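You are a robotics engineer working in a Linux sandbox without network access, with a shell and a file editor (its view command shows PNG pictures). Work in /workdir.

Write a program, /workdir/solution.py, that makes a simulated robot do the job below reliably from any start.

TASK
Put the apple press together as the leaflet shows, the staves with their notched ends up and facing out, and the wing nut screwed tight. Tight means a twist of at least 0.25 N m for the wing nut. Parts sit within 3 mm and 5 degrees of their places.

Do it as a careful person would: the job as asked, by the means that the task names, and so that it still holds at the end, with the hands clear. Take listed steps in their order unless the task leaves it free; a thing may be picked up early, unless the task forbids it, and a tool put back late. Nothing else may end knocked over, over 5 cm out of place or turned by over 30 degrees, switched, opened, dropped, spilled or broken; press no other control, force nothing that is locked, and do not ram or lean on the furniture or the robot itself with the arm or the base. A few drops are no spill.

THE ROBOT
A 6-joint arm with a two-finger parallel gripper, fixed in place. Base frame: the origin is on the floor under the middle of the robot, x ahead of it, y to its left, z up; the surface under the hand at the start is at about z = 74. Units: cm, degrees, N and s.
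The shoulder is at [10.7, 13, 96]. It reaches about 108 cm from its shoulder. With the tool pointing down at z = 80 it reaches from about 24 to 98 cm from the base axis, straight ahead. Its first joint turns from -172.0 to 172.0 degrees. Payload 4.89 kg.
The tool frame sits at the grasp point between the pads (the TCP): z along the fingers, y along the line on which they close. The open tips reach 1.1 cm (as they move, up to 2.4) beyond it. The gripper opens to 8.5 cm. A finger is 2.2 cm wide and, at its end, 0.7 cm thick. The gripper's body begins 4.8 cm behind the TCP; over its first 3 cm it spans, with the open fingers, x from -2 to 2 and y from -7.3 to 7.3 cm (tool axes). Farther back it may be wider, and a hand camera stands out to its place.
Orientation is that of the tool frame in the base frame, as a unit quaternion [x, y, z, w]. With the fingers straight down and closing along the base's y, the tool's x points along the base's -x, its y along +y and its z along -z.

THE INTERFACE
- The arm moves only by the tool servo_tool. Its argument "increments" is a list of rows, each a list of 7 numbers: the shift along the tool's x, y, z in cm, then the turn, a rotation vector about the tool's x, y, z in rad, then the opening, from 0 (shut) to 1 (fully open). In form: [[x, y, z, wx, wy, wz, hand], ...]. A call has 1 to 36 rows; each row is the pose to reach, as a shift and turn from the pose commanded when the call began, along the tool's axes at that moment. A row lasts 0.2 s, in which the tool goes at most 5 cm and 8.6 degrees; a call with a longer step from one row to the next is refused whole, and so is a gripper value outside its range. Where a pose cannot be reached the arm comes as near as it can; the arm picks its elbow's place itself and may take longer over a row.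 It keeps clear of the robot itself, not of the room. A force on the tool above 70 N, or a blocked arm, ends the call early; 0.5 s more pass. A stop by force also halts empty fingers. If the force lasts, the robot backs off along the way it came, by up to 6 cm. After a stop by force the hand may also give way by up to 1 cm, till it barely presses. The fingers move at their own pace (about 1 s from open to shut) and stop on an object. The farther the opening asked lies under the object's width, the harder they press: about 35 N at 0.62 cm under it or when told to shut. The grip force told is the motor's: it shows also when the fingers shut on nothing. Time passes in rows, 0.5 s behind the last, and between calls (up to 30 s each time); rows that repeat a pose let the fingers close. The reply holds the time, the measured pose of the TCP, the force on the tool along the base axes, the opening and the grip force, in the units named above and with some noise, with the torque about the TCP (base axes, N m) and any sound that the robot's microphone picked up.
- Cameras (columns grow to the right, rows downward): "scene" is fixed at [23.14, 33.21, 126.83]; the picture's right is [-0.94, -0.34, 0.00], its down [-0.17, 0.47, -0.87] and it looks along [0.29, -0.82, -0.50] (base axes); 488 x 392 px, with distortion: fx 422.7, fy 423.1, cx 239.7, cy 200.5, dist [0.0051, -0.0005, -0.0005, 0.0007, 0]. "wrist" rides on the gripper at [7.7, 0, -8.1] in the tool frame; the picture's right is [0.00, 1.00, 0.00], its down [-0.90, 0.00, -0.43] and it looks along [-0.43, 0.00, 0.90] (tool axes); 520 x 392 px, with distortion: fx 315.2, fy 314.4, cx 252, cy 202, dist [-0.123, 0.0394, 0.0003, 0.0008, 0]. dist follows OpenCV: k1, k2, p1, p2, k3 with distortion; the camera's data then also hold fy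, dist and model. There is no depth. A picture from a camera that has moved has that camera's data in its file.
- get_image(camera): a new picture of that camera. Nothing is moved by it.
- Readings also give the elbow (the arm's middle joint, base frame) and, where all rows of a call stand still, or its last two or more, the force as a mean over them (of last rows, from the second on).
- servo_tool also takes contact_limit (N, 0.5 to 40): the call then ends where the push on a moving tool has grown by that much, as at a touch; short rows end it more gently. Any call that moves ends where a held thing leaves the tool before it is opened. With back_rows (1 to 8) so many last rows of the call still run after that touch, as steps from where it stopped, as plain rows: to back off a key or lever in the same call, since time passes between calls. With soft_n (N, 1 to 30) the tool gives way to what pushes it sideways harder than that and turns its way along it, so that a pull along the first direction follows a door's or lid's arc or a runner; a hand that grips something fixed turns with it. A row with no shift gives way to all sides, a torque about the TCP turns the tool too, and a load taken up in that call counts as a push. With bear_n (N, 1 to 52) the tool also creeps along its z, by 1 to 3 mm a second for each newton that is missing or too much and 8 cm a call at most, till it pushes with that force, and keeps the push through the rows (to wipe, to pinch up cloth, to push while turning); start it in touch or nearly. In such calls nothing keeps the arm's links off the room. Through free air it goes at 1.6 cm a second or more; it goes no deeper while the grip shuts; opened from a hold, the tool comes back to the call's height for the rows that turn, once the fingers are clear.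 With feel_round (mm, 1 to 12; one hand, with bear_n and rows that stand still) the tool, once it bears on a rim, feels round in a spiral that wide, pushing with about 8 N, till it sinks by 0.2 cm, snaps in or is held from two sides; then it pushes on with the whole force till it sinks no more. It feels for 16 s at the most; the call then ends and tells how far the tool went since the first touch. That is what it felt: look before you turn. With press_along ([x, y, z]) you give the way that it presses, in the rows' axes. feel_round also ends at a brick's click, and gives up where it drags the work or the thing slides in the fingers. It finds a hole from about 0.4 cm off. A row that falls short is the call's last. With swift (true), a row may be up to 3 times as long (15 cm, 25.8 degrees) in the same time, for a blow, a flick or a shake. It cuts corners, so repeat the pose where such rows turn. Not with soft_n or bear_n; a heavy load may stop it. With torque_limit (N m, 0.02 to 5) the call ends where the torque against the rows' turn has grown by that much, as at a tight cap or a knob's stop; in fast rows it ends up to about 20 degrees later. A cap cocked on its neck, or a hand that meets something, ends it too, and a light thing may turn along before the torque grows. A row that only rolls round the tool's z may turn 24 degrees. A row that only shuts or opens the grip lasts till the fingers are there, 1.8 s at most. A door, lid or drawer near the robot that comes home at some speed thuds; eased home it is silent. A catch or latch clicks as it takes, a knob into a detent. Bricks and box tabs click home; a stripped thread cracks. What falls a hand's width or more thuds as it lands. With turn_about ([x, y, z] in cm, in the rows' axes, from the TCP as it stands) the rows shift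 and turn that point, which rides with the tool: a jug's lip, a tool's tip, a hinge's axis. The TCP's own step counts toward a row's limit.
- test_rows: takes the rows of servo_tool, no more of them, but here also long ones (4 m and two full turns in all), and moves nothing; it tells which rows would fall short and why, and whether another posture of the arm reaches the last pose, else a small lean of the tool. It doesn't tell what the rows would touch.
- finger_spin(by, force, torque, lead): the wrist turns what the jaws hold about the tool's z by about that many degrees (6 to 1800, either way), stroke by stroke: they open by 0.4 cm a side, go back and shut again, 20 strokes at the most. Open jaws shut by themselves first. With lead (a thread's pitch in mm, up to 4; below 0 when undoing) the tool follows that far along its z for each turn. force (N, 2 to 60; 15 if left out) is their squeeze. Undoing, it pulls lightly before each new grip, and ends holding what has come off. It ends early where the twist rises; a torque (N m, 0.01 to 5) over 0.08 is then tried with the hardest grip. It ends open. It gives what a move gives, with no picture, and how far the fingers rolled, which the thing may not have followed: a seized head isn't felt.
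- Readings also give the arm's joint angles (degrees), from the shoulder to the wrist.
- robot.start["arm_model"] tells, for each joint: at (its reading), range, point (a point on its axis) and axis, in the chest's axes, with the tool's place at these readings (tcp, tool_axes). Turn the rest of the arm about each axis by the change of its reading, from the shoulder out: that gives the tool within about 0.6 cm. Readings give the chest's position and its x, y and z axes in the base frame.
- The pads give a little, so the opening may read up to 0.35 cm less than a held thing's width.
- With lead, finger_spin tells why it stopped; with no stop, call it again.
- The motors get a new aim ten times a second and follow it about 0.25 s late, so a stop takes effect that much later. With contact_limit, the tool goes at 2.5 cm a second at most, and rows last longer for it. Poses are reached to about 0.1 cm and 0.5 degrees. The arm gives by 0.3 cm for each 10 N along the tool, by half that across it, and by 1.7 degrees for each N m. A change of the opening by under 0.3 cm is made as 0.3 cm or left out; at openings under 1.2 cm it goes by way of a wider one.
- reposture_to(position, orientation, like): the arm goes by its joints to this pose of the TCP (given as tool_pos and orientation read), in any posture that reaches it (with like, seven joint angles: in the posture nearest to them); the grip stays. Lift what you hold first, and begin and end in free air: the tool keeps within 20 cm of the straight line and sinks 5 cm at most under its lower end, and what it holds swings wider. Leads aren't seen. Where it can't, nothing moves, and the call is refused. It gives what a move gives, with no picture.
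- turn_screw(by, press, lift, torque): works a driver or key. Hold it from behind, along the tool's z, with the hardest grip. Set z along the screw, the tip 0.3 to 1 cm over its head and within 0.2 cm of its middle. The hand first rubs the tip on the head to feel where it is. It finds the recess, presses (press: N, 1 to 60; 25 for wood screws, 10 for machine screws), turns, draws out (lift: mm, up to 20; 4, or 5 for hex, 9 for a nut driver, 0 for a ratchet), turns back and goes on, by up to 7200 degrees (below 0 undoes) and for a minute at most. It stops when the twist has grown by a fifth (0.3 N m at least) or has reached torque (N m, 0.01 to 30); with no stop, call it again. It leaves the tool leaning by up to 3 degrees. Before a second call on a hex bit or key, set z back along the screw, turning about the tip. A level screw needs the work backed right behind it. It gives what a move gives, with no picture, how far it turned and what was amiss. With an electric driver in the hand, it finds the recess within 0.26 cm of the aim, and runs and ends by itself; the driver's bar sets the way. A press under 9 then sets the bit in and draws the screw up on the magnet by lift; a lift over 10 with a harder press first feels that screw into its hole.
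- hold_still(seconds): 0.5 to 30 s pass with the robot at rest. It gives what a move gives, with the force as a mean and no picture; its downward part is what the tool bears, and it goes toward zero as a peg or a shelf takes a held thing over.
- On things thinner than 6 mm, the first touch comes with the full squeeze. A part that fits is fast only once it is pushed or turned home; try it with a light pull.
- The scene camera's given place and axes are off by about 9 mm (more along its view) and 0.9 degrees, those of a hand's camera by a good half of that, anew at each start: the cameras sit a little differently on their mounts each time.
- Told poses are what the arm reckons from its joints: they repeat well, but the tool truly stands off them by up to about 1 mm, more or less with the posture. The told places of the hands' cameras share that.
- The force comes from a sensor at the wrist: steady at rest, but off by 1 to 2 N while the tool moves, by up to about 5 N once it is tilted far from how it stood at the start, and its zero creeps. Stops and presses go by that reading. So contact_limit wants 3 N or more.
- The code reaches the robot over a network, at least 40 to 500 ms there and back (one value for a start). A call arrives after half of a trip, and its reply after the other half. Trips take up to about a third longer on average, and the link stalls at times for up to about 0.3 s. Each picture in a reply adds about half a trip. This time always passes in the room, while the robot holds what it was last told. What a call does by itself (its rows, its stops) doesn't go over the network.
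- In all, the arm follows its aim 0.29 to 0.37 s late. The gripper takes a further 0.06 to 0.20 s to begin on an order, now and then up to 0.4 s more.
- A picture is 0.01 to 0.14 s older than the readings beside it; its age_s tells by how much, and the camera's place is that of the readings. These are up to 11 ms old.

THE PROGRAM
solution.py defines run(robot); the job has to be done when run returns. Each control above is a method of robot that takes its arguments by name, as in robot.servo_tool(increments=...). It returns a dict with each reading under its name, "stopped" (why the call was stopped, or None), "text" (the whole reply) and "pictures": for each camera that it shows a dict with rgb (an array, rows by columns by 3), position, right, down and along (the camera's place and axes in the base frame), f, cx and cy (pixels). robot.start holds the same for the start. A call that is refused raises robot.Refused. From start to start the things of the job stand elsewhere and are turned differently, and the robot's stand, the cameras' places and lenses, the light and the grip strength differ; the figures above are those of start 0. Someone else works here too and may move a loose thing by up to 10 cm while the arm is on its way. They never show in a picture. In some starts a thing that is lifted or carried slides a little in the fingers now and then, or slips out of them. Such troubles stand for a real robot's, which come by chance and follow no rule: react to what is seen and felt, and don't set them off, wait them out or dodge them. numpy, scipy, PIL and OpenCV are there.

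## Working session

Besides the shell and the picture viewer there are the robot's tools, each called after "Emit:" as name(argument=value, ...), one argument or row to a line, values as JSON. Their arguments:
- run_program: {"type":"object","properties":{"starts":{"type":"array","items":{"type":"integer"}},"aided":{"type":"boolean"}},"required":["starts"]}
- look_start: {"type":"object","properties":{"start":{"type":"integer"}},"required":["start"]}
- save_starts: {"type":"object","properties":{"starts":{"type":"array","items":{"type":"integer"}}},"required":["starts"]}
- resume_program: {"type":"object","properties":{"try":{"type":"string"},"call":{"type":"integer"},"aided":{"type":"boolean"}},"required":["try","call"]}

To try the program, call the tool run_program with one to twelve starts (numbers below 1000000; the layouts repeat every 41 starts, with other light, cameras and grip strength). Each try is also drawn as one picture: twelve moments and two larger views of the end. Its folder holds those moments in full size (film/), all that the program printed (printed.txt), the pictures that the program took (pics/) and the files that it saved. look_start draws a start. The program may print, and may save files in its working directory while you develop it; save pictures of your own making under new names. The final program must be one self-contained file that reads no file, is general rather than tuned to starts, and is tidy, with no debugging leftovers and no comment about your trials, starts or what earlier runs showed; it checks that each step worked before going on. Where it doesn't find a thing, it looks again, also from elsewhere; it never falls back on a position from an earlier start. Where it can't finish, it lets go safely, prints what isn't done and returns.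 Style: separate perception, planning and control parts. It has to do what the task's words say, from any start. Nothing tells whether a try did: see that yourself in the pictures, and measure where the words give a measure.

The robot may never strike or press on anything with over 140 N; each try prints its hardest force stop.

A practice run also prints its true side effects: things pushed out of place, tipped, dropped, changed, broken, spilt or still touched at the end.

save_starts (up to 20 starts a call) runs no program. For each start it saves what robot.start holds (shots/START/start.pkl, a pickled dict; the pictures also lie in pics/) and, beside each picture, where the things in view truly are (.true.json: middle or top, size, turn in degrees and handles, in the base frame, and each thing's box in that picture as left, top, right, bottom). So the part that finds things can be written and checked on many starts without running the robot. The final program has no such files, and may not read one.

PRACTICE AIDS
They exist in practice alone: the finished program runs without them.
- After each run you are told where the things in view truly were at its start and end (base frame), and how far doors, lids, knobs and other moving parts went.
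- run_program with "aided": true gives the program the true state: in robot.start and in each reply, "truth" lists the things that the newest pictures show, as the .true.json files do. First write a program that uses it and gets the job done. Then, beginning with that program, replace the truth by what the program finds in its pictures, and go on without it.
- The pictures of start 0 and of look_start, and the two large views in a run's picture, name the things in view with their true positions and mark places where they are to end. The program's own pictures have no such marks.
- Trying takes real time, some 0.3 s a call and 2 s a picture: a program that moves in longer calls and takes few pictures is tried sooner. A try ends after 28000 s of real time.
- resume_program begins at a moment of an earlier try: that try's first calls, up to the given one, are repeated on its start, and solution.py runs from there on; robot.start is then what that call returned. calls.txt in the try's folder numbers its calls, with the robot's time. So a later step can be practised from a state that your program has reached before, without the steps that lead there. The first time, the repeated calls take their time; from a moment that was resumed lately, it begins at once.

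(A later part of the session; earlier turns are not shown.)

```bash
cd /workdir/dev; cat src/c_pictures.py src/d_find.py
```

```text
# =============================================================================
# Perception: pictures, colours and the fitting of shapes to edges
# =============================================================================

# Hue is (G - B) / (R - B) and saturation (R - B) / R, with the table taken as grey.
# Each colour: the ranges of hue and of saturation that belong to it.
COLOURS = {
    "red": ((-0.15, 0.18), (0.30, 1.10)),
    "walnut": ((0.325, 0.44), (0.30, 0.64)),
    "oak": ((0.385, 0.535), (0.45, 0.90)),
    "beech": ((0.44, 0.60), (0.36, 0.68)),
    "pine": ((0.555, 0.70), (0.24, 0.52)),
    "brass": ((0.53, 1.10), (0.20, 1.10)),
    "floor": ((0.20, 0.335), (0.40, 0.80)),
}


def step(values, edge, width):
    return np.clip((values - edge) / width + 0.5, 0, 1)


def sample(image, pixels):
    """The image's values at pixel positions (any leading shape), interpolated."""
    where = np.ascontiguousarray(pixels.reshape(-1, 2), np.float32)
    padded = np.zeros((-(-len(where) // 1024) * 1024 or 1024, 2), np.float32)
    padded[:len(where)] = where
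    values = cv2.remap(image, padded.reshape(-1, 1024, 2), None, cv2.INTER_LINEAR, borderMode=cv2.BORDER_REPLICATE)
    return values.reshape(-1, *image.shape[2:])[:len(where)].reshape(*pixels.shape[:-1], *image.shape[2:])


def dark_spots(image):
    """Where the image has small round dark spots."""
    logarithm, found = np.log(image + 0.1), 0
    for size in (0.8, 2.0, 3.5):
        smooth = cv2.GaussianBlur(logarithm, (0, 0), size)
        xx, yy, xy = (cv2.Sobel(smooth, -1, a, b) / 4 for a, b in ((2, 0), (0, 2), (1, 1)))
        found = np.maximum(found, (size ** 2 + 1) * ((xx + yy) / 2 - 1.5 * np.hypot((xx - yy) / 2, xy)))
    return step(found, 0.04, 0.04)


class Eye:
    """What is known of the hand's camera: where it sits and what it takes for grey."""

    def __init__(self):
        self.mount = CAMERA_MOUNT.copy()
        self.grey = None

    def balance(self, images):
        pixels = np.concatenate([image[:240:3, ::3].reshape(-1, 3) for image in images]).astype(float) + 1
        pixels = pixels[(pixels.min(1) > 0.72 * pixels.max(1)) & (pixels.max(1) > 70) & (pixels.max(1) < 245)]
        tint = np.log(pixels / pixels[:, 1:2])
        middle = np.median(tint, 0)
        for reach in (0.06, 0.04, 0.03, 0.03):
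            middle = np.median(tint[np.abs(tint - middle).max(1) < reach], 0)
        self.grey = np.exp(middle)


class Picture:
    """A picture of the hand's camera, with the pose of the tool when it was taken."""

    def __init__(self, data, eye, opening):
        self.eye, self.opening, self.raw = eye, opening, np.asarray(data["rgb"])
        axes = np.array([data["right"], data["down"], data["along"]], float).T
        self.tool = frame(Rotation.from_matrix(axes).as_matrix(), data["position"]) @ inverse(CAMERA_MOUNT)
        self.focal = np.array([data["f"], data.get("fy", data["f"])], float)
        self.centre = np.array([data["cx"], data["cy"]], float)
        self.distortion = np.array(data.get("dist", np.zeros(5)), float)
        self.size = np.array(self.raw.shape[1::-1])
        self.maps = {}

    @property
    def camera(self):
        return self.tool @ self.eye.mount

    def lens(self, points):
        """Pixels of points given in the camera's axes; far off for those out of view."""
        depth = np.maximum(points[..., 2], 1e-3)
        x, y = np.clip(points[..., 0] / depth, -1.6, 1.6), np.clip(points[..., 1] / depth, -1.6, 1.6)
        k1, k2, p1, p2, k3 = self.distortion
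        r = x * x + y * y
        bulge = 1 + r * (k1 + r * (k2 + r * k3))
        u = x * bulge + 2 * p1 * x * y + p2 * (r + 2 * x * x)
        v = y * bulge + p1 * (r + 2 * y * y) + 2 * p2 * x * y
        return np.stack([u, v], -1) * self.focal + self.centre

    def project(self, points):
        return self.lens(carry(inverse(self.camera), points))

    def within(self, pixels, margin=2):
        return ((pixels > margin) & (pixels < self.size - 1 - margin)).all(-1)

    def shows(self, pixels):
        """Whether pixels lie in the picture and clear of the fingers."""
        return self.within(pixels) & (sample(self.map("fingers"), pixels) < 0.5)

    def paint(self, shape, pose, mask=None):
        """The mask of a shape whose pose is given in the base frame."""
        mask = np.zeros(self.size[::-1], np.float32) if mask is None else mask
        view = inverse(self.camera) @ pose
        for solid in shape.solids:
            points = carry(view, np.r_[solid.corners, spread(solid.starts, solid.ends, 1.5)[0]])
            points = points[points[:, 2] > 1]
            if len(points) > 2:
                hull = cv2.convexHull(np.round(self.lens(points) * 8).astype(np.int32))
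                cv2.fillConvexPoly(mask, hull, 1.0, shift=3)
        return mask

    def map(self, name):
        if name not in self.maps:
            self.maps[name] = self.make_map(name).astype(np.float32)
        return self.maps[name]

    def make_map(self, name):
        if name == "fingers":
            return cv2.dilate(self.paint(make_hand(round(min(self.opening, WIDEST), 1)), self.tool), np.ones((9, 9), np.uint8))
        if name == "rgb":
            rgb = self.raw / self.eye.grey
            level = rgb[:250:2, ::2].reshape(-1, 3)
            level = level[(np.ptp(level, axis=1) < 0.07 * level[:, 1]) & (level[:, 1] > 55), 1]
            return rgb / (np.median(level) if len(level) > 500 else 125.0)
        red, green, blue = cv2.split(cv2.GaussianBlur(self.map("rgb"), (0, 0), 0.7))
        saturation = (red - blue) / (red + 0.02)
        grey = 1 - step(np.abs(saturation), 0.2, 0.1)
        if name == "iron":
            ground = cv2.blur(cv2.morphologyEx(green, cv2.MORPH_CLOSE, np.ones((35, 35), np.uint8)), (15, 15))
            return grey * (1 - step(green / ground.clip(0.6, 1.1), 0.70, 0.2))
        if name == "steel":
            return grey * cv2.dilate(dark_spots(green), np.ones((5, 5), np.uint8))
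        if name == "table":
            return (1 - step(np.abs(saturation), 0.06, 0.03)) * step(green, 0.55, 0.1)
        if name == "paper":
            return step(saturation, 0.055, 0.03) * (1 - step(saturation, 0.2, 0.04)) * step(green, 1.05, 0.15)
        if name == "empty":
            return np.maximum(self.map("table"), cv2.erode(self.map("floor"), np.ones((3, 3), np.uint8)))
        (hue_low, hue_high), (low, high) = COLOURS[name]
        hue = (green - blue) / np.maximum(red - blue, 0.02)
        return (step(hue, hue_low, 0.04) * (1 - step(hue, hue_high, 0.04))
                * step(saturation, low, 0.08) * (1 - step(saturation, high, 0.08)) * step(red, 0.13, 0.06))


class Edges:
    """The edges of a thing in one picture: where its shape puts them, and where they are seen."""

    def __init__(self, picture, thing, reach, others=(), held=False):
        self.picture, self.thing, self.held = picture, thing, held
        view = self.view()
        eye = inverse(view)[:3, 3]
        spacing = 3.0 * np.linalg.norm(eye - thing.shape.middle) / picture.focal[0]
        points, tangent, outward, patch = thing.shape.edges(eye, spacing)
        pixels = picture.lens(carry(view, points))
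        along = picture.lens(carry(view, points + 0.01 * unit(tangent))) - pixels
        keep = picture.within(pixels, 4) & (np.linalg.norm(along, axis=1) > 1e-3)
        along = along / np.maximum(np.linalg.norm(along, axis=1, keepdims=True), 1e-9)
        normal = along[:, ::-1] * [1, -1]
        out = picture.lens(carry(view, points + 0.01 * unit(outward))) - pixels
        normal *= np.where((normal * out).sum(1) < 0, -1, 1)[:, None]
        if thing.shape.name != "pads":
            keep &= sample(picture.map("fingers"), pixels) < 0.5
        world = picture.camera @ view
        for other in others:
            if other is not thing and keep.any():
                relative = inverse(other.pose) @ world
                keep[keep] = ~other.shape.hides(carry(relative, eye), carry(relative, points[keep]), 0.05)
        self.points, self.normal, self.patch = points[keep], normal[keep], patch[keep]
        self.seen, self.weight = self.search(pixels[keep], along[keep], reach)

    def view(self):
        """The thing's pose in the camera's axes; a held thing's pose is in the tool's frame."""
        camera = self.picture.eye.mount if self.held else self.picture.camera
        return inverse(camera) @ self.thing.pose

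    def search(self, pixels, along, reach):
        """Looks across each expected edge for a change of colour of the right kind."""
        if not len(pixels):
            return pixels, np.zeros(0)
        offsets = np.arange(-reach - 2, reach + 2.01, 0.5)
        lines = pixels[:, None] + offsets[:, None] * self.normal[:, None]
        picture, colour = self.picture, self.thing.shape.colour
        rgb = sum(sample(picture.map("rgb"), lines + side * along[:, None]) for side in (-0.7, 0.7)) / 2
        slope = (rgb[:, 2:] - rgb[:, :-2])[:, 3:-3]
        strength = np.linalg.norm(slope, axis=2)
        score = np.maximum(-slope @ [0.7, 0.5, 0.3], 0)
        if not self.patch.all():
            belongs = sample(picture.map(colour), lines)
            leaves = np.clip(belongs[:, :-8] - belongs[:, 8:], 0, 1)
            outline = strength * leaves
            if colour == "iron":
                outline = np.maximum(outline, slope.mean(2))
            score = np.where(self.patch[:, None], score, outline)
        strength = np.where(self.patch[:, None], score, strength)
        peak = np.zeros(score.shape, bool)
        peak[:, 1:-1] = (strength[:, 1:-1] >= strength[:, :-2]) & (strength[:, 1:-1] > strength[:, 2:])
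        offsets = offsets[4:-4]
        rank = np.sqrt(score) * peak * np.exp(-0.5 * (offsets / (0.8 * reach)) ** 2)
        best = np.clip(rank.argmax(1), 1, len(offsets) - 2)
        rows = np.arange(len(best))
        before, at, after = (strength[rows, best + k] for k in (-1, 0, 1))
        finer = np.clip(0.5 * (before - after) / np.minimum(before - 2 * at + after, -1e-6), -0.5, 0.5)
        weight = step(score[rows, best] * peak[rows, best], 0.06, 0.06)
        return pixels + (offsets[best] + 0.5 * finer)[:, None] * self.normal, weight

    def misfit(self):
        return ((self.picture.lens(carry(self.view(), self.points)) - self.seen) * self.normal).sum(1)

    def slopes(self):
        """How the misfit changes with a twist of the thing and with one of the camera."""
        view = self.view()
        inside = carry(view, self.points)
        at = self.picture.lens(inside)
        slope = np.stack([((self.picture.lens(inside + 1e-3 * axis) - at) * self.normal).sum(1) / 1e-3
                          for axis in np.eye(3)], 1)
        local = slope @ view[:3, :3]
        return np.c_[local, np.cross(self.points, local)], -np.c_[slope, np.cross(inside, slope)]

    def agreement(self, tolerance=1.0):
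        """The number of edge points that are seen where the shape puts them, and of all."""
        return float(((np.abs(self.misfit()) < tolerance) * self.weight).sum()), len(self.points)


STANDING = np.array([3.0, 3.0, 0.003, 0.0005, 0.0005, 0.5])
ANY_WAY = np.array([2.0, 2.0, 2.0, 0.3, 0.3, 0.3])
MOUNT_PLAY = np.array([0.5, 0.5, 0.5, 0.012, 0.012, 0.012])
EDGE_NOISE = 1.0


def fit(thing, pictures, play=STANDING, reaches=(8, 4, 2.5, 2), others=(), held=False, pivot=None, calibrate=False):
    """Moves the thing until its edges lie on those in the pictures.

    play is how far it may be off along and about the axes that its pose is given in (turning
    about pivot); with calibrate the camera's mount is found as well.  Returns the share of its edges that is then seen in place.
    """
    eye, prior = pictures[0].eye, thing.pose.copy()
    axes = np.kron(np.eye(4), prior[:3, :3])
    axes[6:, 6:] = np.eye(6)
    axes[:3, 3:6] = prior[:3, :3] @ np.cross(thing.shape.middle if pivot is None else pivot, np.eye(3))
    firmness = axes.T @ np.diag(1 / np.r_[play, MOUNT_PLAY if calibrate else np.full(6, 1e-6)] ** 2) @ axes
    for reach in reaches:
        found = [Edges(picture, thing, reach, others, held) for picture in pictures]
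        found = [edges for edges in found if len(edges.points)]
        marks = [Edges(picture, Thing(PAD_MARKS, np.eye(4)), reach, held=True) for picture in pictures[:3 * calibrate]]
        for scale in (0.5 * reach, 0.35 * reach, 0.25 * reach):
            off = np.r_[to_twist(inverse(prior) @ thing.pose), to_twist(inverse(CAMERA_MOUNT) @ eye.mount) * calibrate]
            normal, right = firmness, firmness @ off
            for edges in found + marks:
                misfit, slopes = edges.misfit(), np.hstack(edges.slopes())
                slopes[:, :6] *= edges.thing is thing
                weight = edges.weight / (1 + (misfit / scale) ** 2) ** 2 / EDGE_NOISE ** 2
                normal = normal + slopes.T @ (slopes * weight[:, None])
                right = right + slopes.T @ (misfit * weight)
            change = -np.linalg.solve(normal, right)
            thing.pose = thing.pose @ from_twist(change[:6])
            if calibrate:
                eye.mount = eye.mount @ from_twist(change[6:])
    good, total = np.sum([edges.agreement() for edges in found] + [(0, 0)], axis=0)
    return good / max(total, 25)

# =============================================================================
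# Perception: finding things on the table
# =============================================================================

AREA = np.array([(-25.0, -125.0), (130.0, 125.0)])
ROBOT_FOOT = 60.0
LAYERS = np.array([0.4, 1.1, 1.9, 3.2, 5.0, 7.0, 8.8, 10.3])


def resting(shape, tilt=np.eye(4)):
    """The shape, tilted so, on the table with its middle over the origin."""
    middle, lowest = carry(tilt, shape.middle), carry(tilt, shape.corners)[:, 2].min()
    return shift(-middle[0], -middle[1], TABLE - lowest) @ tilt


class Volume:
    """A grid over a stretch of the table, and where each of its points lies in some pictures."""

    def __init__(self, pictures, low, high, layers=LAYERS, cell=0.5):
        self.low, self.cell, self.layers = np.array(low, float), cell, layers
        self.points = grid(*(np.arange(a, b, cell) for a, b in zip(low, high)), [TABLE])[:, :, 0].astype(np.float32)
        self.views, self.made = [], {}
        for picture in pictures:
            rough = self.points[::8, ::8]
            inside = np.any([picture.within(picture.project(rough + z * UP), -60) for z in layers[[0, -1]]], 0)
            if inside.any():
                window = tuple(slice(max(8 * index.min() - 8, 0), 8 * index.max() + 8) for index in np.nonzero(inside))
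                pixels = np.array([picture.project(self.points[window] + z * UP) for z in layers], np.float32)
                self.views.append((picture, (slice(None), *window), pixels, picture.shows(pixels)))
        self.count = self.votes(lambda picture: np.ones(picture.size[::-1], np.float32))

    def votes(self, map_of):
        """At each point, the sum over the pictures of a map's value."""
        total = np.zeros((len(self.layers), *self.points.shape[:2]), np.float32)
        for picture, window, pixels, shown in self.views:
            total[window] += sample(map_of(picture), pixels) * shown
        return total

    def evidence(self, colour):
        """Near 1 where all pictures show the colour; below zero where they show the bare table."""
        if colour not in self.made:
            votes = self.votes(lambda picture: picture.map(colour))
            if colour != "steel":
                votes -= self.votes(lambda picture: picture.map("empty") * (1 - picture.map(colour)))
            self.made[colour] = votes / (self.count + 0.3)
        return self.made[colour]

    def candidates(self, shape, rest, headings, count):
        """The likeliest poses of a shape that lies on the table as rest says."""
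        evidence = self.evidence(shape.colour)
        span = np.arange(-1, 1.001, 1 / np.ceil((shape.radius + 2) / self.cell))
        span *= self.cell / (span[1] - span[0])
        scores = np.zeros((len(headings), *evidence.shape[1:]), np.float32)
        for score, heading in zip(scores, headings):
            around = carry(inverse(turn("z", heading) @ rest), grid(span, span, TABLE + self.layers))
            distance = shape.distance(around)
            inside = (distance < 0.15) & (distance > -3.0)
            shell = (distance > 0.8) & (distance < 2.0) & inside.any((0, 1))
            for k in np.nonzero(inside.any((0, 1)))[0]:
                score += cv2.filter2D(evidence[k], -1, np.float32(inside[..., k] / inside.sum()))
                score -= cv2.filter2D(evidence[k].clip(0), -1, np.float32(0.7 * shell[..., k] / shell.sum()))
        best, found = scores.max(0), []
        peaks = np.argwhere((best == ndimage.maximum_filter(best, 5)) & (best > 0.08))
        for i, j in peaks[np.argsort(-best[tuple(peaks.T)])][:count]:
            found.append(flat(*self.points[i, j, :2], headings[scores[:, i, j].argmax()], 0) @ rest)
        return found


def support(thing, pictures, others=()):
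    """How many edge points are seen where the thing's pose puts them, and how many should be."""
    return np.sum([Edges(picture, thing, 2, others).agreement() for picture in pictures] + [(0, 0)], axis=0)


def in_view(thing, pictures):
    return [picture for picture in pictures if picture.within(picture.project(thing.middle), -40)]


def spun(pose, shape, degrees):
    """The pose turned about the upright through the shape's middle."""
    middle = shift(*carry(pose, shape.middle))
    return middle @ turn("z", degrees) @ inverse(middle) @ pose


def best_fit(shape, poses, pictures, others=(), reaches=(5, 3, 2)):
    """Fits the shape from each pose; returns the best thing, and the share of its edges that is seen."""
    fits = []
    for pose in poses:
        thing = Thing(shape, pose)
        thing.pictures = in_view(thing, pictures)
        share = fit(thing, thing.pictures, reaches=reaches, others=others) if thing.pictures else 0
        fits.append((thing, share))
    return max(fits, key=lambda found: found[1], default=(None, 0))


def overlaps(thing, others):
    inner = (thing.shape.corners + thing.shape.middle) / 2
    points = carry(thing.pose, np.r_[inner, thing.shape.middle[None]])
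    return any(other.shape.distance(carry(inverse(other.pose), points)).min() < -0.1 for other in others)


Look = namedtuple("Look", "headings spins reaches")
ROUND, TWOFOLD, ALL_WAYS = (0,), range(0, 180, 10), range(0, 360, 10)
LOOKS = {
    LEAFLET: Look(range(0, 360, 6), (0, 180), (25, 15, 8, 4, 2)),
    HOLDER: Look(TWOFOLD, (0,), (8, 5, 3, 2)),
    FOLLOWER: Look(ROUND, (0,), (6, 3, 2)),
    BLOCK: Look(TWOFOLD, (0,), (6, 3, 2)),
    HOOP: Look(TWOFOLD, (-10, 10), (6, 4, 3, 2)),
    STRAINER: Look(ROUND, (0, 11, 22, 33), (5, 3, 2)),
    COLLAR: Look(ROUND, (0,), (6, 3, 2)),
    NUT: Look(ALL_WAYS, (0, 180), (6, 3, 2)),
    STAVE: Look(TWOFOLD, (-15, 15, 165, 195), (6, 4, 3, 2)),
}


def find(shape, volume, pictures, others, number=1, rests=None, least=0.4):
    """Finds up to a number of things of one shape that are not among the others."""
    look, found = LOOKS[shape], []
    for rest in rests or [resting(shape)]:
        for pose in volume.candidates(shape, rest, look.headings, 2 * number + 3):
            if not overlaps(Thing(shape, pose), others):
                poses = [spun(pose, shape, degrees) for degrees in look.spins]
                found.append(best_fit(shape, poses, pictures, others, look.reaches))
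    kept = []
    for thing, share in sorted(found, key=lambda pair: -pair[1]):
        print('   cand',shape.name,thing.middle.round(1),round(share,2)) if DEBUG else 0
        if share > least and len(kept) < number and not overlaps(thing, [*others, *kept]):
            kept.append(thing)
    return kept


class Clutter:
    """Whatever else stands about: the space that no picture shows as empty or as a known thing."""

    def __init__(self, pictures, known):
        self.cell, heights = 2.0, np.arange(1.0, 40, 2.0)
        volume = Volume(pictures, *AREA, layers=heights, cell=self.cell)

        def unexplained(picture):
            mask = picture.map("empty").copy()
            for thing in known:
                picture.paint(thing.shape, thing.pose, mask)
            return 1 - cv2.dilate(cv2.blur(mask, (3, 3)), np.ones((7, 7), np.uint8))

        empty = volume.votes(lambda picture: cv2.blur(picture.map("empty"), (7, 7))) > 0.8
        foot = (volume.votes(unexplained)[0] > 0.6) & ~empty[0]
        foot &= np.linalg.norm(volume.points[..., :2], axis=2) > ROBOT_FOOT
        filled = ndimage.binary_opening(foot, np.ones((2, 2))) & ~np.logical_or.accumulate(empty, 0)
        filled[0, 0, 0] = True
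        self.field = (ndimage.distance_transform_edt(~filled) - 1) * self.cell
        self.origin = np.array([TABLE + heights[0], *AREA[0]])
        bare = volume.votes(lambda picture: cv2.blur(picture.map("table"), (5, 5)))[0] > 0.6
        patches = ndimage.label(ndimage.binary_opening(bare, np.ones((3, 3))))[0]
        top = volume.points[patches == np.bincount(patches[patches > 0], minlength=2).argmax()]
        self.table = Solid(np.r_[top - 50 * UP, top + 50 * UP])

    def distance(self, points):
        index = (points[..., [2, 0, 1]] - self.origin) / self.cell
        above = np.maximum(index[..., 0] - len(self.field) + 1, 0) * self.cell
        found = ndimage.map_coordinates(self.field, index.reshape(-1, 3).T, order=1, mode="nearest")
        return found.reshape(above.shape) + above
DEBUG=False
```

```bash
cd /workdir/dev; cat src/e_plan.py src/f_arm.py
```

```text
# =============================================================================
# Planning: the arm's joints, room to move, grasps and routes
# =============================================================================

SHOULDER = np.array([6.0, 0.0, 96.0])
UPPER_ARM, FOREARM, WRIST_SIDE, WRIST_DROP, HAND_LENGTH = 42.5, 39.22, 13.39, 10.0, 24.2
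JOINT_LOW = np.array([-113.0, -85.0, 5.0, -55.0, 12.0, -172.0])
JOINT_HIGH = np.array([150.0, 105.0, 158.0, 255.0, 165.0, 172.0])
FAR = 4.0
STAND_OFF = 9.0


def swing_axes(swing):
    zero = np.zeros_like(swing)
    return np.stack([np.cos(swing), np.sin(swing), zero], -1), np.stack([-np.sin(swing), np.cos(swing), zero], -1)


def arm_at(joints):
    """For rows of six joint angles: the tool's poses, and the elbow and the three wrist joints."""
    swing, lift, bend, pitch, yaw, roll = np.radians(joints).T[..., None]
    out, side = swing_axes(swing[:, 0])
    elbow = SHOULDER + UPPER_ARM * (np.sin(lift) * out + np.cos(lift) * UP)
    first = elbow + FOREARM * (np.sin(lift + bend) * out + np.cos(lift + bend) * UP)
    slope = lift + bend - pitch
    ahead = np.cos(slope) * out - np.sin(slope) * UP
    second = first + WRIST_SIDE * side
    third = second + WRIST_DROP * ahead
    z = np.cos(yaw) * side - np.sin(yaw) * (np.cos(slope) * UP + np.sin(slope) * out)
    x = -np.cos(roll) * ahead - np.sin(roll) * np.cross(z, ahead)
    poses = np.tile(np.eye(4), (len(joints), 1, 1))
    poses[:, :3] = np.stack([x, np.cross(z, x), z, third + HAND_LENGTH * z], -1)
    return poses, (elbow, first, second, third)


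def joints_for(poses):
    """The joint angles, elbow up, for each of the tool's poses; NaN where it is out of reach."""
    x, z = poses[:, :3, 0], poses[:, :3, 2]
    third = poses[:, :3, 3] - HAND_LENGTH * z - SHOULDER
    with np.errstate(invalid="ignore", divide="ignore"):
        swing = np.arctan2(third[:, 1], third[:, 0]) - np.arcsin(WRIST_SIDE / np.hypot(third[:, 0], third[:, 1]))
        out, side = swing_axes(swing)
        ahead = unit(np.cross(z, side))
        first = third - WRIST_DROP * ahead
        along, up = (first * out).sum(1), first[:, 2]
        bend = np.arccos((along ** 2 + up ** 2 - UPPER_ARM ** 2 - FOREARM ** 2) / (2 * UPPER_ARM * FOREARM))
        lift = np.arctan2(along, up) - np.arctan2(FOREARM * np.sin(bend), UPPER_ARM + FOREARM * np.cos(bend))
        slope = np.arctan2(-ahead[:, 2], (ahead * out).sum(1))
        roll = np.arctan2(-(x * np.cross(z, ahead)).sum(1), -(x * ahead).sum(1))
        joints = np.degrees(np.c_[swing, lift, bend, lift + bend - slope, np.arccos((z * side).sum(1)), roll])
        joints[~((joints > JOINT_LOW) & (joints < JOINT_HIGH)).all(1)] = np.nan
    return joints


def strain(joints):
    """How near each posture is to the ends of the joints' ranges."""
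    room = np.minimum(joints - JOINT_LOW, JOINT_HIGH - joints)
    return (np.clip(1 - room / [12, 10, 30, 30, 35, 12], 0, 1) ** 2).sum(1)


def arm_balls(joints):
    """Balls that cover the arm behind the gripper, and how far they and the hand keep from the robot itself."""
    poses, (elbow, first, second, third) = arm_at(joints)
    side, z = (second - first) / WRIST_SIDE, poses[:, :3, 2]

    def chain(a, b, count):
        return a[:, None] + (b - a)[:, None] * np.linspace(0, 1, count)[:, None]

    upper = chain(SHOULDER + 13.8 * side, elbow + 13.8 * side, 8)
    fore = chain(elbow, first, 9)
    wrist = np.concatenate([chain(first - 2 * side, second, 4), chain(second, third, 3)], 1)
    hand = chain(third - 2 * z, third + 9 * z, 4)
    balls = np.concatenate([upper, fore, wrist, hand], 1)
    radii = np.r_[np.full(8, 6.5), np.full(9, 5.0), np.full(7, 5.0), np.full(4, 4.8)]
    corners = np.array([(8.2, 0, -10.3), (0, 5, -7), (0, -5, -7), (0, 0, 0), (-3.5, 0, -10.5), (0, 0, -12)])
    outer = np.concatenate([corners @ poses[:, :3, :3].swapaxes(1, 2) + poses[:, None, :3, 3], hand], 1)
    column = np.broadcast_to(SHOULDER + np.outer(np.arange(-40, 8, 6), UP), (len(joints), 8, 3))
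    inner = np.concatenate([upper, fore, column], 1)
    apart = np.linalg.norm(outer[:, :, None] - inner[:, None], axis=-1)
    apart -= np.r_[np.full(6, 3.0), np.full(4, 4.5)][:, None] + np.r_[np.full(8, 7.0), np.full(9, 5.0), np.full(8, 11.0)]
    return balls, radii, apart.min((1, 2))


class Cloud:
    """Points on the skin of some solids, in bunches, for quick tests of distance."""

    def __init__(self, solids, spacing=1.0):
        points = np.concatenate([solid.skin(spacing) for solid in solids])
        bunches = [points[np.unique(np.round(points / 0.35), axis=0, return_index=True)[1]]]
        while len(bunches[0]) > 40:
            ordered = [bunch[np.argsort(bunch[:, np.ptp(bunch, axis=0).argmax()])] for bunch in bunches]
            bunches = [half for bunch in ordered for half in np.array_split(bunch, 2)]
        self.points = np.array([np.resize(bunch, (len(bunches[0]), 3)) for bunch in bunches])
        self.centres = (self.points.min(1) + self.points.max(1)) / 2
        self.radii = np.linalg.norm(self.points - self.centres[:, None], axis=2).max(1)

    def distance(self, poses, things):
        """For each pose of the cloud, its distance to the nearest of the things, up to FAR."""
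        least = np.full(len(poses), FAR)
        for thing in things:
            local = (inverse(thing.pose) @ poses)[:, :3].swapaxes(1, 2)
            rough = thing.shape.distance(self.centres @ local[:, :3] + local[:, 3:])
            pose, bunch = np.nonzero(rough - self.radii < np.minimum(least, (rough + self.radii).min(1) + 1e-6)[:, None])
            fine = thing.shape.distance(self.points[bunch] @ local[pose, :3] + local[pose, 3:])
            np.minimum.at(least, pose, fine.min(1))
        return least


@functools.lru_cache(None)
def hand_cloud(opening):
    return Cloud(make_hand(opening).bulk)


@functools.lru_cache(None)
def shape_cloud(shape):
    return Cloud(shape.bulk)


TABLE_TOP = Thing(Shape("table", "table", [box((-300, 300), (-300, 300), (-50, 0))]), flat(0, 0))


def clearances(poses, opening, things, own=()):
    """For each pose of the tool: its joints, the room between robot and things, and that to the table and own.

    The room is below zero where the pose is out of reach.
    """
    joints = joints_for(poses)
    room, under = np.full((2, len(poses)), -1.0)
    live = np.nonzero(~np.isnan(joints[:, 0]))[0]
    cloud = hand_cloud(round(min(opening, WIDEST), 1))
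    under[live] = cloud.distance(poses[live], [TABLE_TOP, *own])
    live = live[under[live] > -0.5]
    if len(live):
        balls, radii, least = arm_balls(joints[live])
        least = np.where(least > 0, FAR, -1)
        for thing in [TABLE_TOP, *things]:
            least = np.minimum(least, (thing.shape.distance(carry(inverse(thing.pose), balls)) - radii).min(1))
        room[live] = np.minimum(least, cloud.distance(poses[live], things))
    return joints, room, under


Grasp = namedtuple("Grasp", "pose width cost")


def pinches(lowest, closing, down, width, tilts, cost=0.0, best=0.0):
    """Grasps that close along an axis, leaning about it from down, with the pads reaching as far as lowest."""
    closing, down = np.array(closing, float), np.array(down, float)
    across = np.cross(closing, down)
    grasps = []
    for tilt, sign in itertools.product(tilts, (1, -1)):
        s, c = np.sin(np.radians(tilt)), np.cos(np.radians(tilt))
        z, y = c * down - s * across, sign * closing
        tip = lowest - 1.1 * abs(s) * down - 1.2 * s * across
        pose = frame(np.c_[np.cross(y, z), y, z], tip - tip_reach(width) * z)
        grasps.append(Grasp(pose, width, cost + (abs(abs(tilt) - best) / 30) ** 2))
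    return grasps


def both_ways(*tilts):
    return sorted({sign * tilt for tilt in tilts for sign in (1, -1)})


def spins(step_degrees):
    return np.array([turn("z", angle) for angle in np.arange(0, 360, step_degrees)])


class Handling:
    """How a part may be held.

    grasps are for putting it on the press, others only for setting it down elsewhere;
    turns leave it looking the same; it comes down on its place from the height entry.
    """

    def __init__(self, grasps, others, turns, entry):
        self.grasps, self.turns, self.entry = grasps + others, turns, entry
        self.rests = None
        self.final = np.arange(len(self.grasps)) < len(grasps)


X, Y, Z = np.eye(3)
LEANS = both_ways(0, 12, 24, 36, 48, 60, 72, 84)
HANDLING = {
    STAVE: Handling(
        pinches((-0.165, 0, 8.9), X, -Z, 1.06, both_ways(24, 32, 40, 50), best=24),
        pinches((-0.165, 0, 8.9), X, -Z, 1.06, both_ways(0, 12, 60, 72, 84))
        + pinches((0, 0, 7.8), Y, -Z, 3.8, LEANS, 0.3),
        spins(360), RING_TOP - FLOOR),
    STRAINER: Handling(
        pinches((0, 0, 0.6), X, -Z, 2.4, (32, 38, 44, 50, 56), best=38),
        pinches((0, 0, 0.6), X, -Z, 2.4, (0, 15, 64)), spins(15), SPINDLE_TOP - FLOOR),
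    HOOP: Handling(
        pinches((8.3, 0, 0.2), Y, -Z, 1.35, (0, -12, -24, -36, -48), best=12), [], spins(180), 9.0),
    FOLLOWER: Handling(
        pinches((0, 0, 7.0), X, -Z, 2.95, (20, 28, 36, 44, 52), best=24),
        pinches((0, 0, 6.0), X, -Z, 2.95, (0, 20, 40, 55, 65, 72, 80, 88)), spins(15), 15.2),
    BLOCK: Handling(
        pinches((0, 0, 0.5), Y, -Z, 4.2, both_ways(0, 12, 24, 36, 48)), [], spins(180), 6.0),
    COLLAR: Handling(
        pinches((0, 0, 0.15), X, -Z, 3.7, (0, 12, 24, 36)), [], spins(15), 3.6),
    NUT: Handling(
        pinches((0, 0, 1.0), X, -Z, 5.56, (0,)),
        pinches((0, 1.03, 2.06), X, Y, 5.56, both_ways(0, 30, 38, 45, 52), best=45)
        + pinches((0, -1.03, 2.06), X, -Y, 5.56, both_ways(0, 30, 38, 45, 52), best=45), spins(180), 2.4),
}


def jaws_round(grasp, taking):
    """The opening with which the hand comes to a part or leaves it."""
    return min(grasp.width + (2.4 if taking else 1.2), WIDEST)


def grasp_costs(shape, pose, things, taking, rise, usable):
    """For each usable grasp and each turn of a part at this pose, the cost of taking or leaving it there."""
    handling = HANDLING[shape]
    costs = np.full((len(handling.grasps), len(handling.turns)), np.inf)
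    backs = np.array([shift(z=-back) for back in (0, 2, 4.5, STAND_OFF)])
    rises = np.array([shift(z=height) for height in np.linspace(0, rise, int(rise / 2.5) + 2)[1:]])
    for width in {grasp.width for grasp in handling.grasps}:
        chosen = [k for k, grasp in enumerate(handling.grasps) if grasp.width == width and usable[k]]
        if not chosen:
            continue
        tools = (pose @ handling.turns @ np.array([handling.grasps[k].pose for k in chosen])[:, None]).reshape(-1, 4, 4)
        opening = jaws_round(handling.grasps[chosen[0]], taking)
        stages = [(np.eye(4), back, opening, [Thing(shape, pose)]) for back in backs]
        stages += [(up, np.eye(4), width, []) for up in rises]
        live, worst = np.arange(len(tools)), np.zeros(len(tools))
        for up, back, jaws, own in stages:
            joints, room, under = clearances(up @ tools[live] @ back, jaws, things, own)
            if own and not back[2, 3]:
                first = np.full((len(tools), 6), np.nan)
                first[live] = joints
            cost = 2 * strain(joints) + 4 * np.clip(1 - room / 2, 0, 1) ** 2
            worst[live] = np.maximum(worst[live], cost)
            live = live[(room > 0.25) & (under > 0.08) & (np.abs(joints - first[live]).max(1) < 90)]
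        found = np.full(len(tools), np.inf)
        found[live] = worst[live]
        costs[chosen] = found.reshape(len(chosen), -1)
    return costs + np.array([grasp.cost / 2 for grasp in handling.grasps])[:, None]


def straight(start, goal, spacing=2.0):
    distance, angle = gap(start, goal)
    count = int(np.ceil(max(distance / spacing, angle / (1.9 * spacing), 1e-9)))
    return np.array([between(start, goal, (k + 1) / count) for k in range(count)])


def sweep(start, goal):
    """The tool's poses while the joints go evenly from one posture to another."""
    a, b = joints_for(np.array([start, goal]))
    poses = arm_at(np.linspace(a, b, 400))[0]
    moved = np.linalg.norm(np.diff(poses[:, :3, 3], axis=0), axis=1)
    turned = np.degrees(np.linalg.norm(np.diff(poses[:, :3, :3], axis=0), axis=(1, 2)) / np.sqrt(2))
    way = np.cumsum(np.maximum(moved / 1.7, turned / 3.2))
    picked = np.searchsorted(way, np.linspace(0, way[-1], int(way[-1]) + 2)[1:-1])
    return np.concatenate([poses[picked + 1], goal[None]])


def aloft(pose, height):
    """The pose raised to a height, and drawn in or out as far as it takes to be in easy reach."""
    if pose[2, 3] >= height:
        return pose
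    out = unit((pose[:3, 3] - SHOULDER) * [1, 1, 0])
    pulls = np.array([0, -1, 1, -2, 2, -4, 4, -6, 6, -9, 9, -12, 12, -16, -20])
    poses = np.array([shift(*(pull * out + (height - pose[2, 3]) * UP)) @ pose for pull in pulls])
    joints = joints_for(poses)
    cost = np.nan_to_num(np.abs(pulls) + 3 * strain(joints), nan=np.inf)
    return poses[cost.argmin()] if np.isfinite(cost.min()) else None


def passable(path, opening, things, held, margin):
    """Whether robot and load keep the margin along a path; near its ends less will do."""
    joints, room, under = clearances(path, opening, things)
    if np.isnan(joints).any() or np.abs(np.diff(joints, axis=0)).max() > 30:
        return False
    rooms = [room, under]
    if held:
        rooms.append(shape_cloud(held.shape).distance(path @ held.pose, [TABLE_TOP, *things]))
    way = np.r_[0, np.cumsum(np.linalg.norm(np.diff(path[:, :3, 3], axis=0), axis=1) + 0.1)]
    for room in rooms:
        ends = np.minimum(min(room[0], 1) - 0.3 + 0.2 * way, min(room[-1], 1) - 0.3 + 0.2 * (way[-1] - way))
        if (room < np.minimum(margin, ends)).any():
            return False
    return True


def routes(start, goal, opening, things, held=None):
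    """Yields free paths between two poses: the low and direct ones first."""
    def vias():
        for height in (0, 92, 97, 102, 107, 112, 118):
            yield aloft(start, height), aloft(goal, height)
        joints = joints_for(np.array([start, goal]))
        for height, lift, bend in itertools.product((0, 100, 108, 116), (-5, -25), (85, 105)):
            tucked = [arm_at(np.array([[q[0], lift, bend, lift + bend + 10, 90, q[5]]]))[0][0] for q in joints]
            yield aloft(start, height), *tucked, aloft(goal, height)

    for margin in (3.0, 1.5):
        for via in vias():
            if any(pose is None for pose in via) or np.isnan(joints_for(np.array(via))).any():
                continue
            legs = [straight(start, via[0]), *map(sweep, via, via[1:]), straight(via[-1], goal)]
            if passable(np.concatenate([start[None], *legs]), opening, things, held, margin):
                yield np.concatenate([leg[(len(leg) - 1) % 2::2] for leg in legs])


def view_of(point, distance, heading, dip):
    """The tool's pose at which the camera looks at a point, toward a heading and so far below level."""
    return shift(*point) @ turn("z", heading + 90) @ turn("x", 90 + dip) @ shift(z=-distance) @ inverse(CAMERA_MOUNT)


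def bearing(point):
    return np.degrees(np.arctan2(point[1] - SHOULDER[1], point[0] - SHOULDER[0]))


def survey_views(middle):
    """Views from high above anything on the table, on arcs about the robot either side of a bearing."""
    arcs = [(33, 124, 72, side) for side in (-22, 9, 40)]
    arcs += [(radius, 122, 66, side) for radius, side in ((56, 38), (68, 24), (56, 10), (68, -4), (56, -18), (68, -30))]
    views = []
    for radius, height, dip, side in arcs:
        heading = max(middle + side, -90)
        views.append(view_of(carry(flat(*SHOULDER[:2], heading, 0), (radius, 0, height)), 0, heading, dip))
    return views


def views_near(point, distance, heading, dip):
    """Views of a point that are in easy reach, those most like the one asked for first."""
    options = list(itertools.product((0, 6, 12, 20), (0, -25, 25, -50, 50, -80, 80, 180), (0, -12, 12, -24)))
    poses = np.array([view_of(point, distance + far, heading + side, dip + up) for far, side, up in options])
    cost = np.abs(options) @ [0.08, 0.02, 0.05] + 3 * strain(joints_for(poses))
    return poses[np.argsort(cost)[:np.isfinite(cost).sum()]]


Move = namedtuple("Move", "grasp hold target entry final cost")


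def spots_for(shape, things, table, near):
    """Places with free table round them, in easy reach and not far from a point."""
    points = grid(np.arange(-20, 90, 3.0), np.arange(-90, 90, 3.0), [TABLE + 1]).reshape(-1, 3)
    points = points[table.distance(points) < -shape.radius - 4]
    room = np.min([thing.shape.distance(carry(inverse(thing.pose), points + z * UP)) for thing in things for z in (0, 8)], 0)
    cost = (np.abs(np.linalg.norm((points - SHOULDER)[:, :2], axis=1) - 60) / 10) ** 2
    cost += np.clip(16 - room, 0, None) ** 2 / 15 + np.linalg.norm(points - near, axis=1) / 30
    cost[(room < shape.radius + 2) | (np.vectorize(bearing, signature="(3)->()")(points) < -95)] = np.inf
    spots = []
    while len(spots) < 3 and np.isfinite(cost.min(initial=np.inf)):
        spots.append(points[cost.argmin()])
        cost[np.linalg.norm(points - spots[-1], axis=1) < 9] = np.inf
    return spots


def plan_move(part, places, things, table=None):
    """The best way to take a part to one of its places or, given the table, to a spot on the way there."""
    shape, handling = part.shape, HANDLING[part.shape]
    others = [thing for thing in things if thing is not part]
    every = np.ones(len(handling.grasps), bool)
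    taking = grasp_costs(shape, part.pose, others, True, 2.5, handling.final if table is None else every)

    def best(targets, leaving, onward, entry, final):
        total = taking.min(1) + np.min(leaving, 2) + np.reshape(onward, (-1, 1))
        target, k = np.unravel_index(total.argmin(), total.shape)
        start, end = handling.turns[taking[k].argmin()], handling.turns[leaving[target][k].argmin()]
        grasp = handling.grasps[k]
        return Move(grasp, start @ grasp.pose, targets[target] @ end @ inverse(start), entry, final, total.min())

    leaving = [grasp_costs(shape, place, others, False, handling.entry + 1.5, handling.final) for place in places]
    move = best(places, leaving, 0, handling.entry, True)
    if table is None or move.cost < EASY:
        return move
    headings = np.arange(0, 360 / len(handling.turns), 30)
    stops = [flat(*spot[:2], heading, 0) @ rest for spot in spots_for(shape, others, table, places[0][:3, 3])
             for rest in handling.rests or [resting(shape)] for heading in headings]
    if stops:
        there = [grasp_costs(shape, stop, others, True, 2.5, every) for stop in stops]
        onward = (np.min(there, 2) + np.min(leaving, (0, 2))).min(1) + EASY / 2
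        other = best(stops, there, onward, 0.5, False)
        move = min(move, other, key=lambda option: option.cost)
    return move


EASY = 6.0
# =============================================================================
# Control: moving the arm and working the gripper
# =============================================================================


class Setback(Exception):
    """A step did not come off; it may be tried again."""


class Arm:
    """The robot's arm.  It keeps the pose last commanded, since all rows count from there."""

    def __init__(self, robot):
        self.robot, self.reading, self.eye = robot, robot.start, Eye()
        self.aim, self.jaws = self.pose, WIDEST

    @property
    def pose(self):
        return frame(Rotation.from_quat(self.reading["orientation"]).as_matrix(), self.reading["tool_pos"])

    @property
    def opening(self):
        return self.reading["opening"]

    def rows(self, poses):
        return [[*map(float, to_twist(inverse(self.aim) @ pose)), self.jaws / WIDEST] for pose in poses]

    def follow(self, poses, **options):
        """Goes through the poses; returns why it was stopped, if it was."""
        for first in range(0, len(poses), 20):
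            batch = poses[first:first + 20]
            self.reading = self.robot.servo_tool(increments=self.rows(batch), **options)
            if self.reading["stopped"]:
                self.aim = self.pose
                return self.reading["stopped"]
            self.aim = batch[-1]
        return None

    def can_follow(self, poses):
        picked = np.unique(np.linspace(0, len(poses) - 1, 30).astype(int))
        return "would fall short" not in self.robot.test_rows(increments=self.rows(poses[picked]))

    def glide(self, pose, spacing=2.0, **options):
        return self.follow(straight(self.aim, pose, spacing), **options)

    def set_jaws(self, opening):
        self.jaws = float(np.clip(opening, 0, WIDEST))
        return self.follow([self.aim] * 2)

    def force(self):
        """The force on the tool at rest."""
        self.reading = self.robot.hold_still(seconds=0.5)
        return np.array(self.reading["mean force"], float)

    def picture(self):
        return Picture(self.robot.get_image(camera="wrist")["pictures"]["wrist"], self.eye, self.opening)
```

```bash
cd /workdir/dev; cat src/g_job.py x_common.py x2.py build.py data.py; ls ../runs/012_start0 | head -80
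```

```text
# =============================================================================
# The job
# =============================================================================

IN_HAND = np.array([0.4, 0.06, 0.4, 0.01, 0.08, 0.01])


def log(*words):
    print(*words)


class Bench:
    """What stands where on the table, and the looking that keeps this true."""

    def __init__(self, arm):
        self.arm, self.things, self.base, self.clutter = arm, [], None, []

    def obstacles(self, without=None):
        return [thing for thing in self.things + self.clutter if thing is not without]

    def travel(self, goal, held=None, opening=None):
        """Takes the hand to a pose by a free route; returns whether there was one."""
        arm = self.arm
        jaws = max(arm.opening, opening or 0)
        for path in itertools.islice(routes(arm.aim, goal, jaws, self.obstacles(), held), 4):
            if arm.can_follow(path):
                if opening is not None:
                    arm.jaws = opening
                stopped = arm.follow(path)
                if stopped or gap(arm.pose, goal)[0] > 1:
                    raise Setback(stopped or "the arm fell short of its way")
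                return True
        return False

    def look_at(self, point, distance, heading, dip):
        for view in views_near(point, distance, heading, dip)[:8]:
            if self.travel(view, opening=WIDEST):
                return [self.arm.picture()]
        return []

    def survey(self, middle):
        arm, pictures = self.arm, []
        arm.glide(aloft(arm.aim, 114), 4)
        for view in survey_views(middle):
            if self.travel(view, opening=WIDEST):
                pictures.append(arm.picture())
        arm.eye.balance([picture.raw for picture in pictures])
        volume = Volume(pictures, *AREA, cell=1.0)
        self.base = base = Thing(BASE, volume.candidates(BASE, resting(BASE), ALL_WAYS, 1)[0])
        fit(base, in_view(base, pictures), reaches=(14, 10, 6, 4, 3), calibrate=True)
        self.things = [base] + find(LEAFLET, volume, pictures, [base], least=0.2)
        close = []
        for side, dip in ((-95, 70), (0, 50), (95, 70)):
            close += self.look_at(carry(base.pose, 5 * UP), 33, bearing(base.middle) + side, dip)
        pictures = close + pictures
        fit(base, in_view(base, pictures), reaches=(12, 8, 5, 3), calibrate=True)
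        base.pose = best_fit(BASE, base.pose @ spins(45), close, reaches=(3, 2))[0].pose
        log("base", fit(base, in_view(base, pictures), reaches=(3, 2, 2), calibrate=True))
        volume = Volume(pictures, *AREA)
        for shape in LOOKS:
            if shape is not LEAFLET:
                rests = [resting(NUT, turn("x", 90))] if shape is NUT else None
                self.things += find(shape, volume, pictures, self.things, 8 if shape is STAVE else 1, rests)
        self.clutter = [Thing(Clutter(pictures, self.things), np.eye(4))]

    def confirm(self, part, picture):
        """Whether the picture shows the part where it was taken to be; its pose is refined if so."""
        poses = [spun(part.pose, part.shape, degrees) for degrees in ((0, 180) if part.shape is STAVE else (0,))]
        others = [thing for thing in self.things if thing is not part]
        seen, share = best_fit(part.shape, poses, [picture], others, (6, 3, 2))
        log("  confirm", part.shape.name, round(share, 2), off(part.pose, seen.pose))
        if share < 0.5:
            return False
        part.pose = seen.pose
        return True

    def look_for(self, part):
        """Finds a part again, round about where it was."""
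        others = [thing for thing in self.things if thing is not part]
        point, pictures = part.middle * [1, 1, 0] + (TABLE + 2) * UP, []
        for side, dip in ((-50, 68), (50, 68), (0, 55), (140, 75)):
            pictures += self.look_at(point, 40, bearing(point) + side, dip)
            if len(pictures) >= 2:
                volume = Volume(pictures, point[:2] - 25, point[:2] + 25)
                rests = [resting(NUT, turn("x", 90)), resting(NUT)] if part.shape is NUT else None
                for seen in find(part.shape, volume, pictures, others, 1, rests, 0.55):
                    part.pose = seen.pose
                    return True
        return False


class Job:
    def __init__(self, robot):
        self.arm = Arm(robot)
        self.bench = Bench(self.arm)
        self.done = []

    def take(self, part, move):
        arm, bench = self.arm, self.bench
        jaws = jaws_round(move.grasp, True)
        if not bench.travel(part.pose @ move.hold @ shift(z=-STAND_OFF), opening=jaws):
            raise Setback("no way to the " + part.shape.name)
        planned = part.pose @ move.hold
        for back in (4.0, 0.0, None):
            if not bench.confirm(part, arm.picture()):
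                arm.glide(planned @ shift(z=-STAND_OFF))
                bench.look_for(part)
                raise Setback("moved")
            distance, angle = gap(planned, part.pose @ move.hold)
            if distance > 1.0 or angle > 10:
                arm.glide(planned @ shift(z=-STAND_OFF))
                raise Setback("changed")
            if back is not None:
                stopped = arm.glide(part.pose @ move.hold @ shift(z=-back), 1.0, **({} if back else {"contact_limit": 6}))
                say(arm, "approach")
        held = Thing(part.shape, inverse(arm.pose) @ part.pose)
        arm.set_jaws(0)
        say(arm, "shut")
        bench.things.remove(part)
        arm.glide(raised(arm.aim, 2.5), 1.0)
        say(arm, "lifted")
        self.refit(held, "lift")
        return held

    def refit(self, held, tag):
        picture, was = self.arm.picture(), held.pose.copy()
        share = fit(held, [picture], IN_HAND, held=True, pivot=inverse(held.pose)[:3, 3])
        log("  held", tag, round(share, 2), off(picture.tool @ was, picture.tool @ held.pose))
        overlay("%03d_%s" % (self.arm.reading["t"], tag), picture, [], [held])
        return picture

    def put(self, part, held, move):
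        arm, bench = self.arm, self.bench
        if not bench.travel(raised(move.target, move.entry + 1.5) @ inverse(held.pose), held):
            raise Setback("no way to the press")
        picture = self.refit(held, "above")
        if move.final:
            seen = Thing(BASE, bench.base.pose.copy())
            others = bench.things[1:] + [Thing(held.shape, picture.tool @ held.pose)]
            log("  base", fit(seen, [picture], others=others), off(bench.base.pose, seen.pose))
        goal = move.target @ inverse(held.pose)
        arm.glide(raised(goal, move.entry + 0.4), 0.5)
        say(arm, "near")
        log("  F", arm.force())
        arm.glide(raised(goal, -0.5), 0.4, contact_limit=5)
        log("  F", arm.force(), "short", off(goal, arm.pose))
        say(arm, "down")
        self.refit(held, "down")
        if arm.pose[2, 3] - goal[2, 3] > 0.8:
            raise SystemError("missed")
        arm.set_jaws(jaws_round(move.grasp, False))
        arm.glide(arm.aim @ shift(z=-STAND_OFF))
        part.pose = move.target
        bench.things.append(part)
        overlay("%03d_left" % self.arm.reading["t"], arm.picture(), [part], others=bench.things)

    def mount(self, parts, places):
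        bench = self.bench
        for _ in range(6):
            moves = [(plan_move(part, places, bench.obstacles()), part) for part in parts]
            move, part = min(moves, key=lambda pair: pair[0].cost)
            if move.cost > EASY:
                move = plan_move(part, places, bench.obstacles(), bench.clutter[0].shape.table)
            log(part.shape.name, part.middle, "cost", round(move.cost, 1), move.final, "lean", lean_of(part.pose @ move.hold).round())
            if not np.isfinite(move.cost):
                raise SystemError("no plan")
            try:
                self.put(part, self.take(part, move), move)
            except Setback as setback:
                log("setback", setback)
                continue
            if move.final:
                self.done.append(part)
                return part

    def loose(self, shape):
        return [thing for thing in self.bench.things if thing.shape is shape and thing not in self.done]

    def steps(self):
        base = self.bench.base
        yield STRAINER, lambda: [raised(base.pose, FLOOR)]
        for _ in range(8):
            pockets = [base.pose @ spin @ shift(STAVE_MIDDLE, 0, FLOOR) for spin in spins(45)]
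            yield STAVE, lambda: [p for p in pockets if all(gap(p, d.pose)[0] > 1 for d in self.done)]
        yield HOOP, lambda: [raised(base.pose, FLOOR + STAVE_SHOULDER) @ turn("z", 90)]
        yield FOLLOWER, lambda: [raised(base.pose, 4.8)]
        yield BLOCK, lambda: [raised(base.pose, 14.0) @ turn("z", 90)]
        yield COLLAR, lambda: [raised(base.pose, 16.4)]
import pickle
np.set_printoptions(precision=2,suppress=True,linewidth=170)
def overlay(name,pic,things,held=(),others=(),k=2):
    E=[Edges(pic,t,2,others,False) for t in things]+[Edges(pic,t,2,(),True) for t in held]
    im=cv2.resize(pic.raw[:,:,::-1].copy(),None,fx=k,fy=k,interpolation=cv2.INTER_CUBIC)
    for e in E:
        if not len(e.points): continue
        for p,r,w in zip(pic.lens(carry(e.view(),e.points)),np.abs(e.misfit()),e.weight):
            cv2.circle(im,tuple(np.round(((p+.5)*k-.5)*8).astype(int).tolist()),8,(0,255,0) if r<1 and w>.5 else (255,0,255),-1,cv2.LINE_AA,3)
    cv2.imwrite(name+'.jpg',im)
def off(a,b):
    d=inverse(a)@b; t=to_twist(d); return np.r_[b[:3,3]-a[:3,3],np.degrees(a[:3,:3]@t[3:])]
def say(arm,tag):
    r=arm.reading; print('  ',tag,r['t'],(r['stopped'] or '')[:60],off(arm.aim,arm.pose),r['contact_force'],r['wrist_torque'],r['opening'],r['grip_force'])
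def run(robot):
    job=Job(robot); sc=robot.start['pictures']['scene']
    g=np.array(sc['position'])+np.array(sc['along'])*(80-sc['position'][2])/sc['along'][2]
    job.bench.survey(bearing(g)); print([t.shape.name for t in job.bench.things])
    try:
        for shape,places in job.steps(): job.mount(job.loose(shape),places())
    except SystemError as e: print('END',e)
import glob,sys
"""usage: build.py [extra dev files]"""
parts=[open(f).read().rstrip('\n') for f in sorted(glob.glob('/workdir/dev/src/*.py'))+sys.argv[1:]]
open('/workdir/solution.py','w').write('\n\n\n'.join(parts)+'\n')
import sys,glob,pickle,json,numpy as np,cv2
sys.path.insert(0,'/workdir/dev')
from show import pics,sheet,crop
def src(*names):
    g={}
    for f in sorted(glob.glob('/workdir/dev/src/*.py')):
        if not names or f.split('/')[-1][0] in names: exec(compile(open(f).read(),f,'exec'),g)
    return g
def truth(start):
    T={}
    for o in json.load(open(f'/workdir/shots/{start%41}/pics/000_scene.true.json'))['things']: T.setdefault(o['name'],[]).append(o)
    return T
def survey(start):
    run=glob.glob(f'/workdir/runs/01[0-2]_start{start}')[-1]
    S=pickle.load(open(run+'/shots.pkl','rb')); P=pics(run)[1:]
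    T=truth(start)
    for t,r in S:
        for o in r['truth']:
            if o['name'] not in T: T[o['name']]=[o]
    return [p for p,(t,r) in zip(P,S) if t=='survey'],[p for p,(t,r) in zip(P,S) if t=='calib'],T
STARTS=[3,5,12,14,15,21,24,28,32,33,37,39]
337_lift.jpg
345_above.jpg
357_down.jpg
362_left.jpg
382_lift.jpg
392_above.jpg
402_down.jpg
calls.txt
film
film.png
pics
printed.txt
solution.py
```

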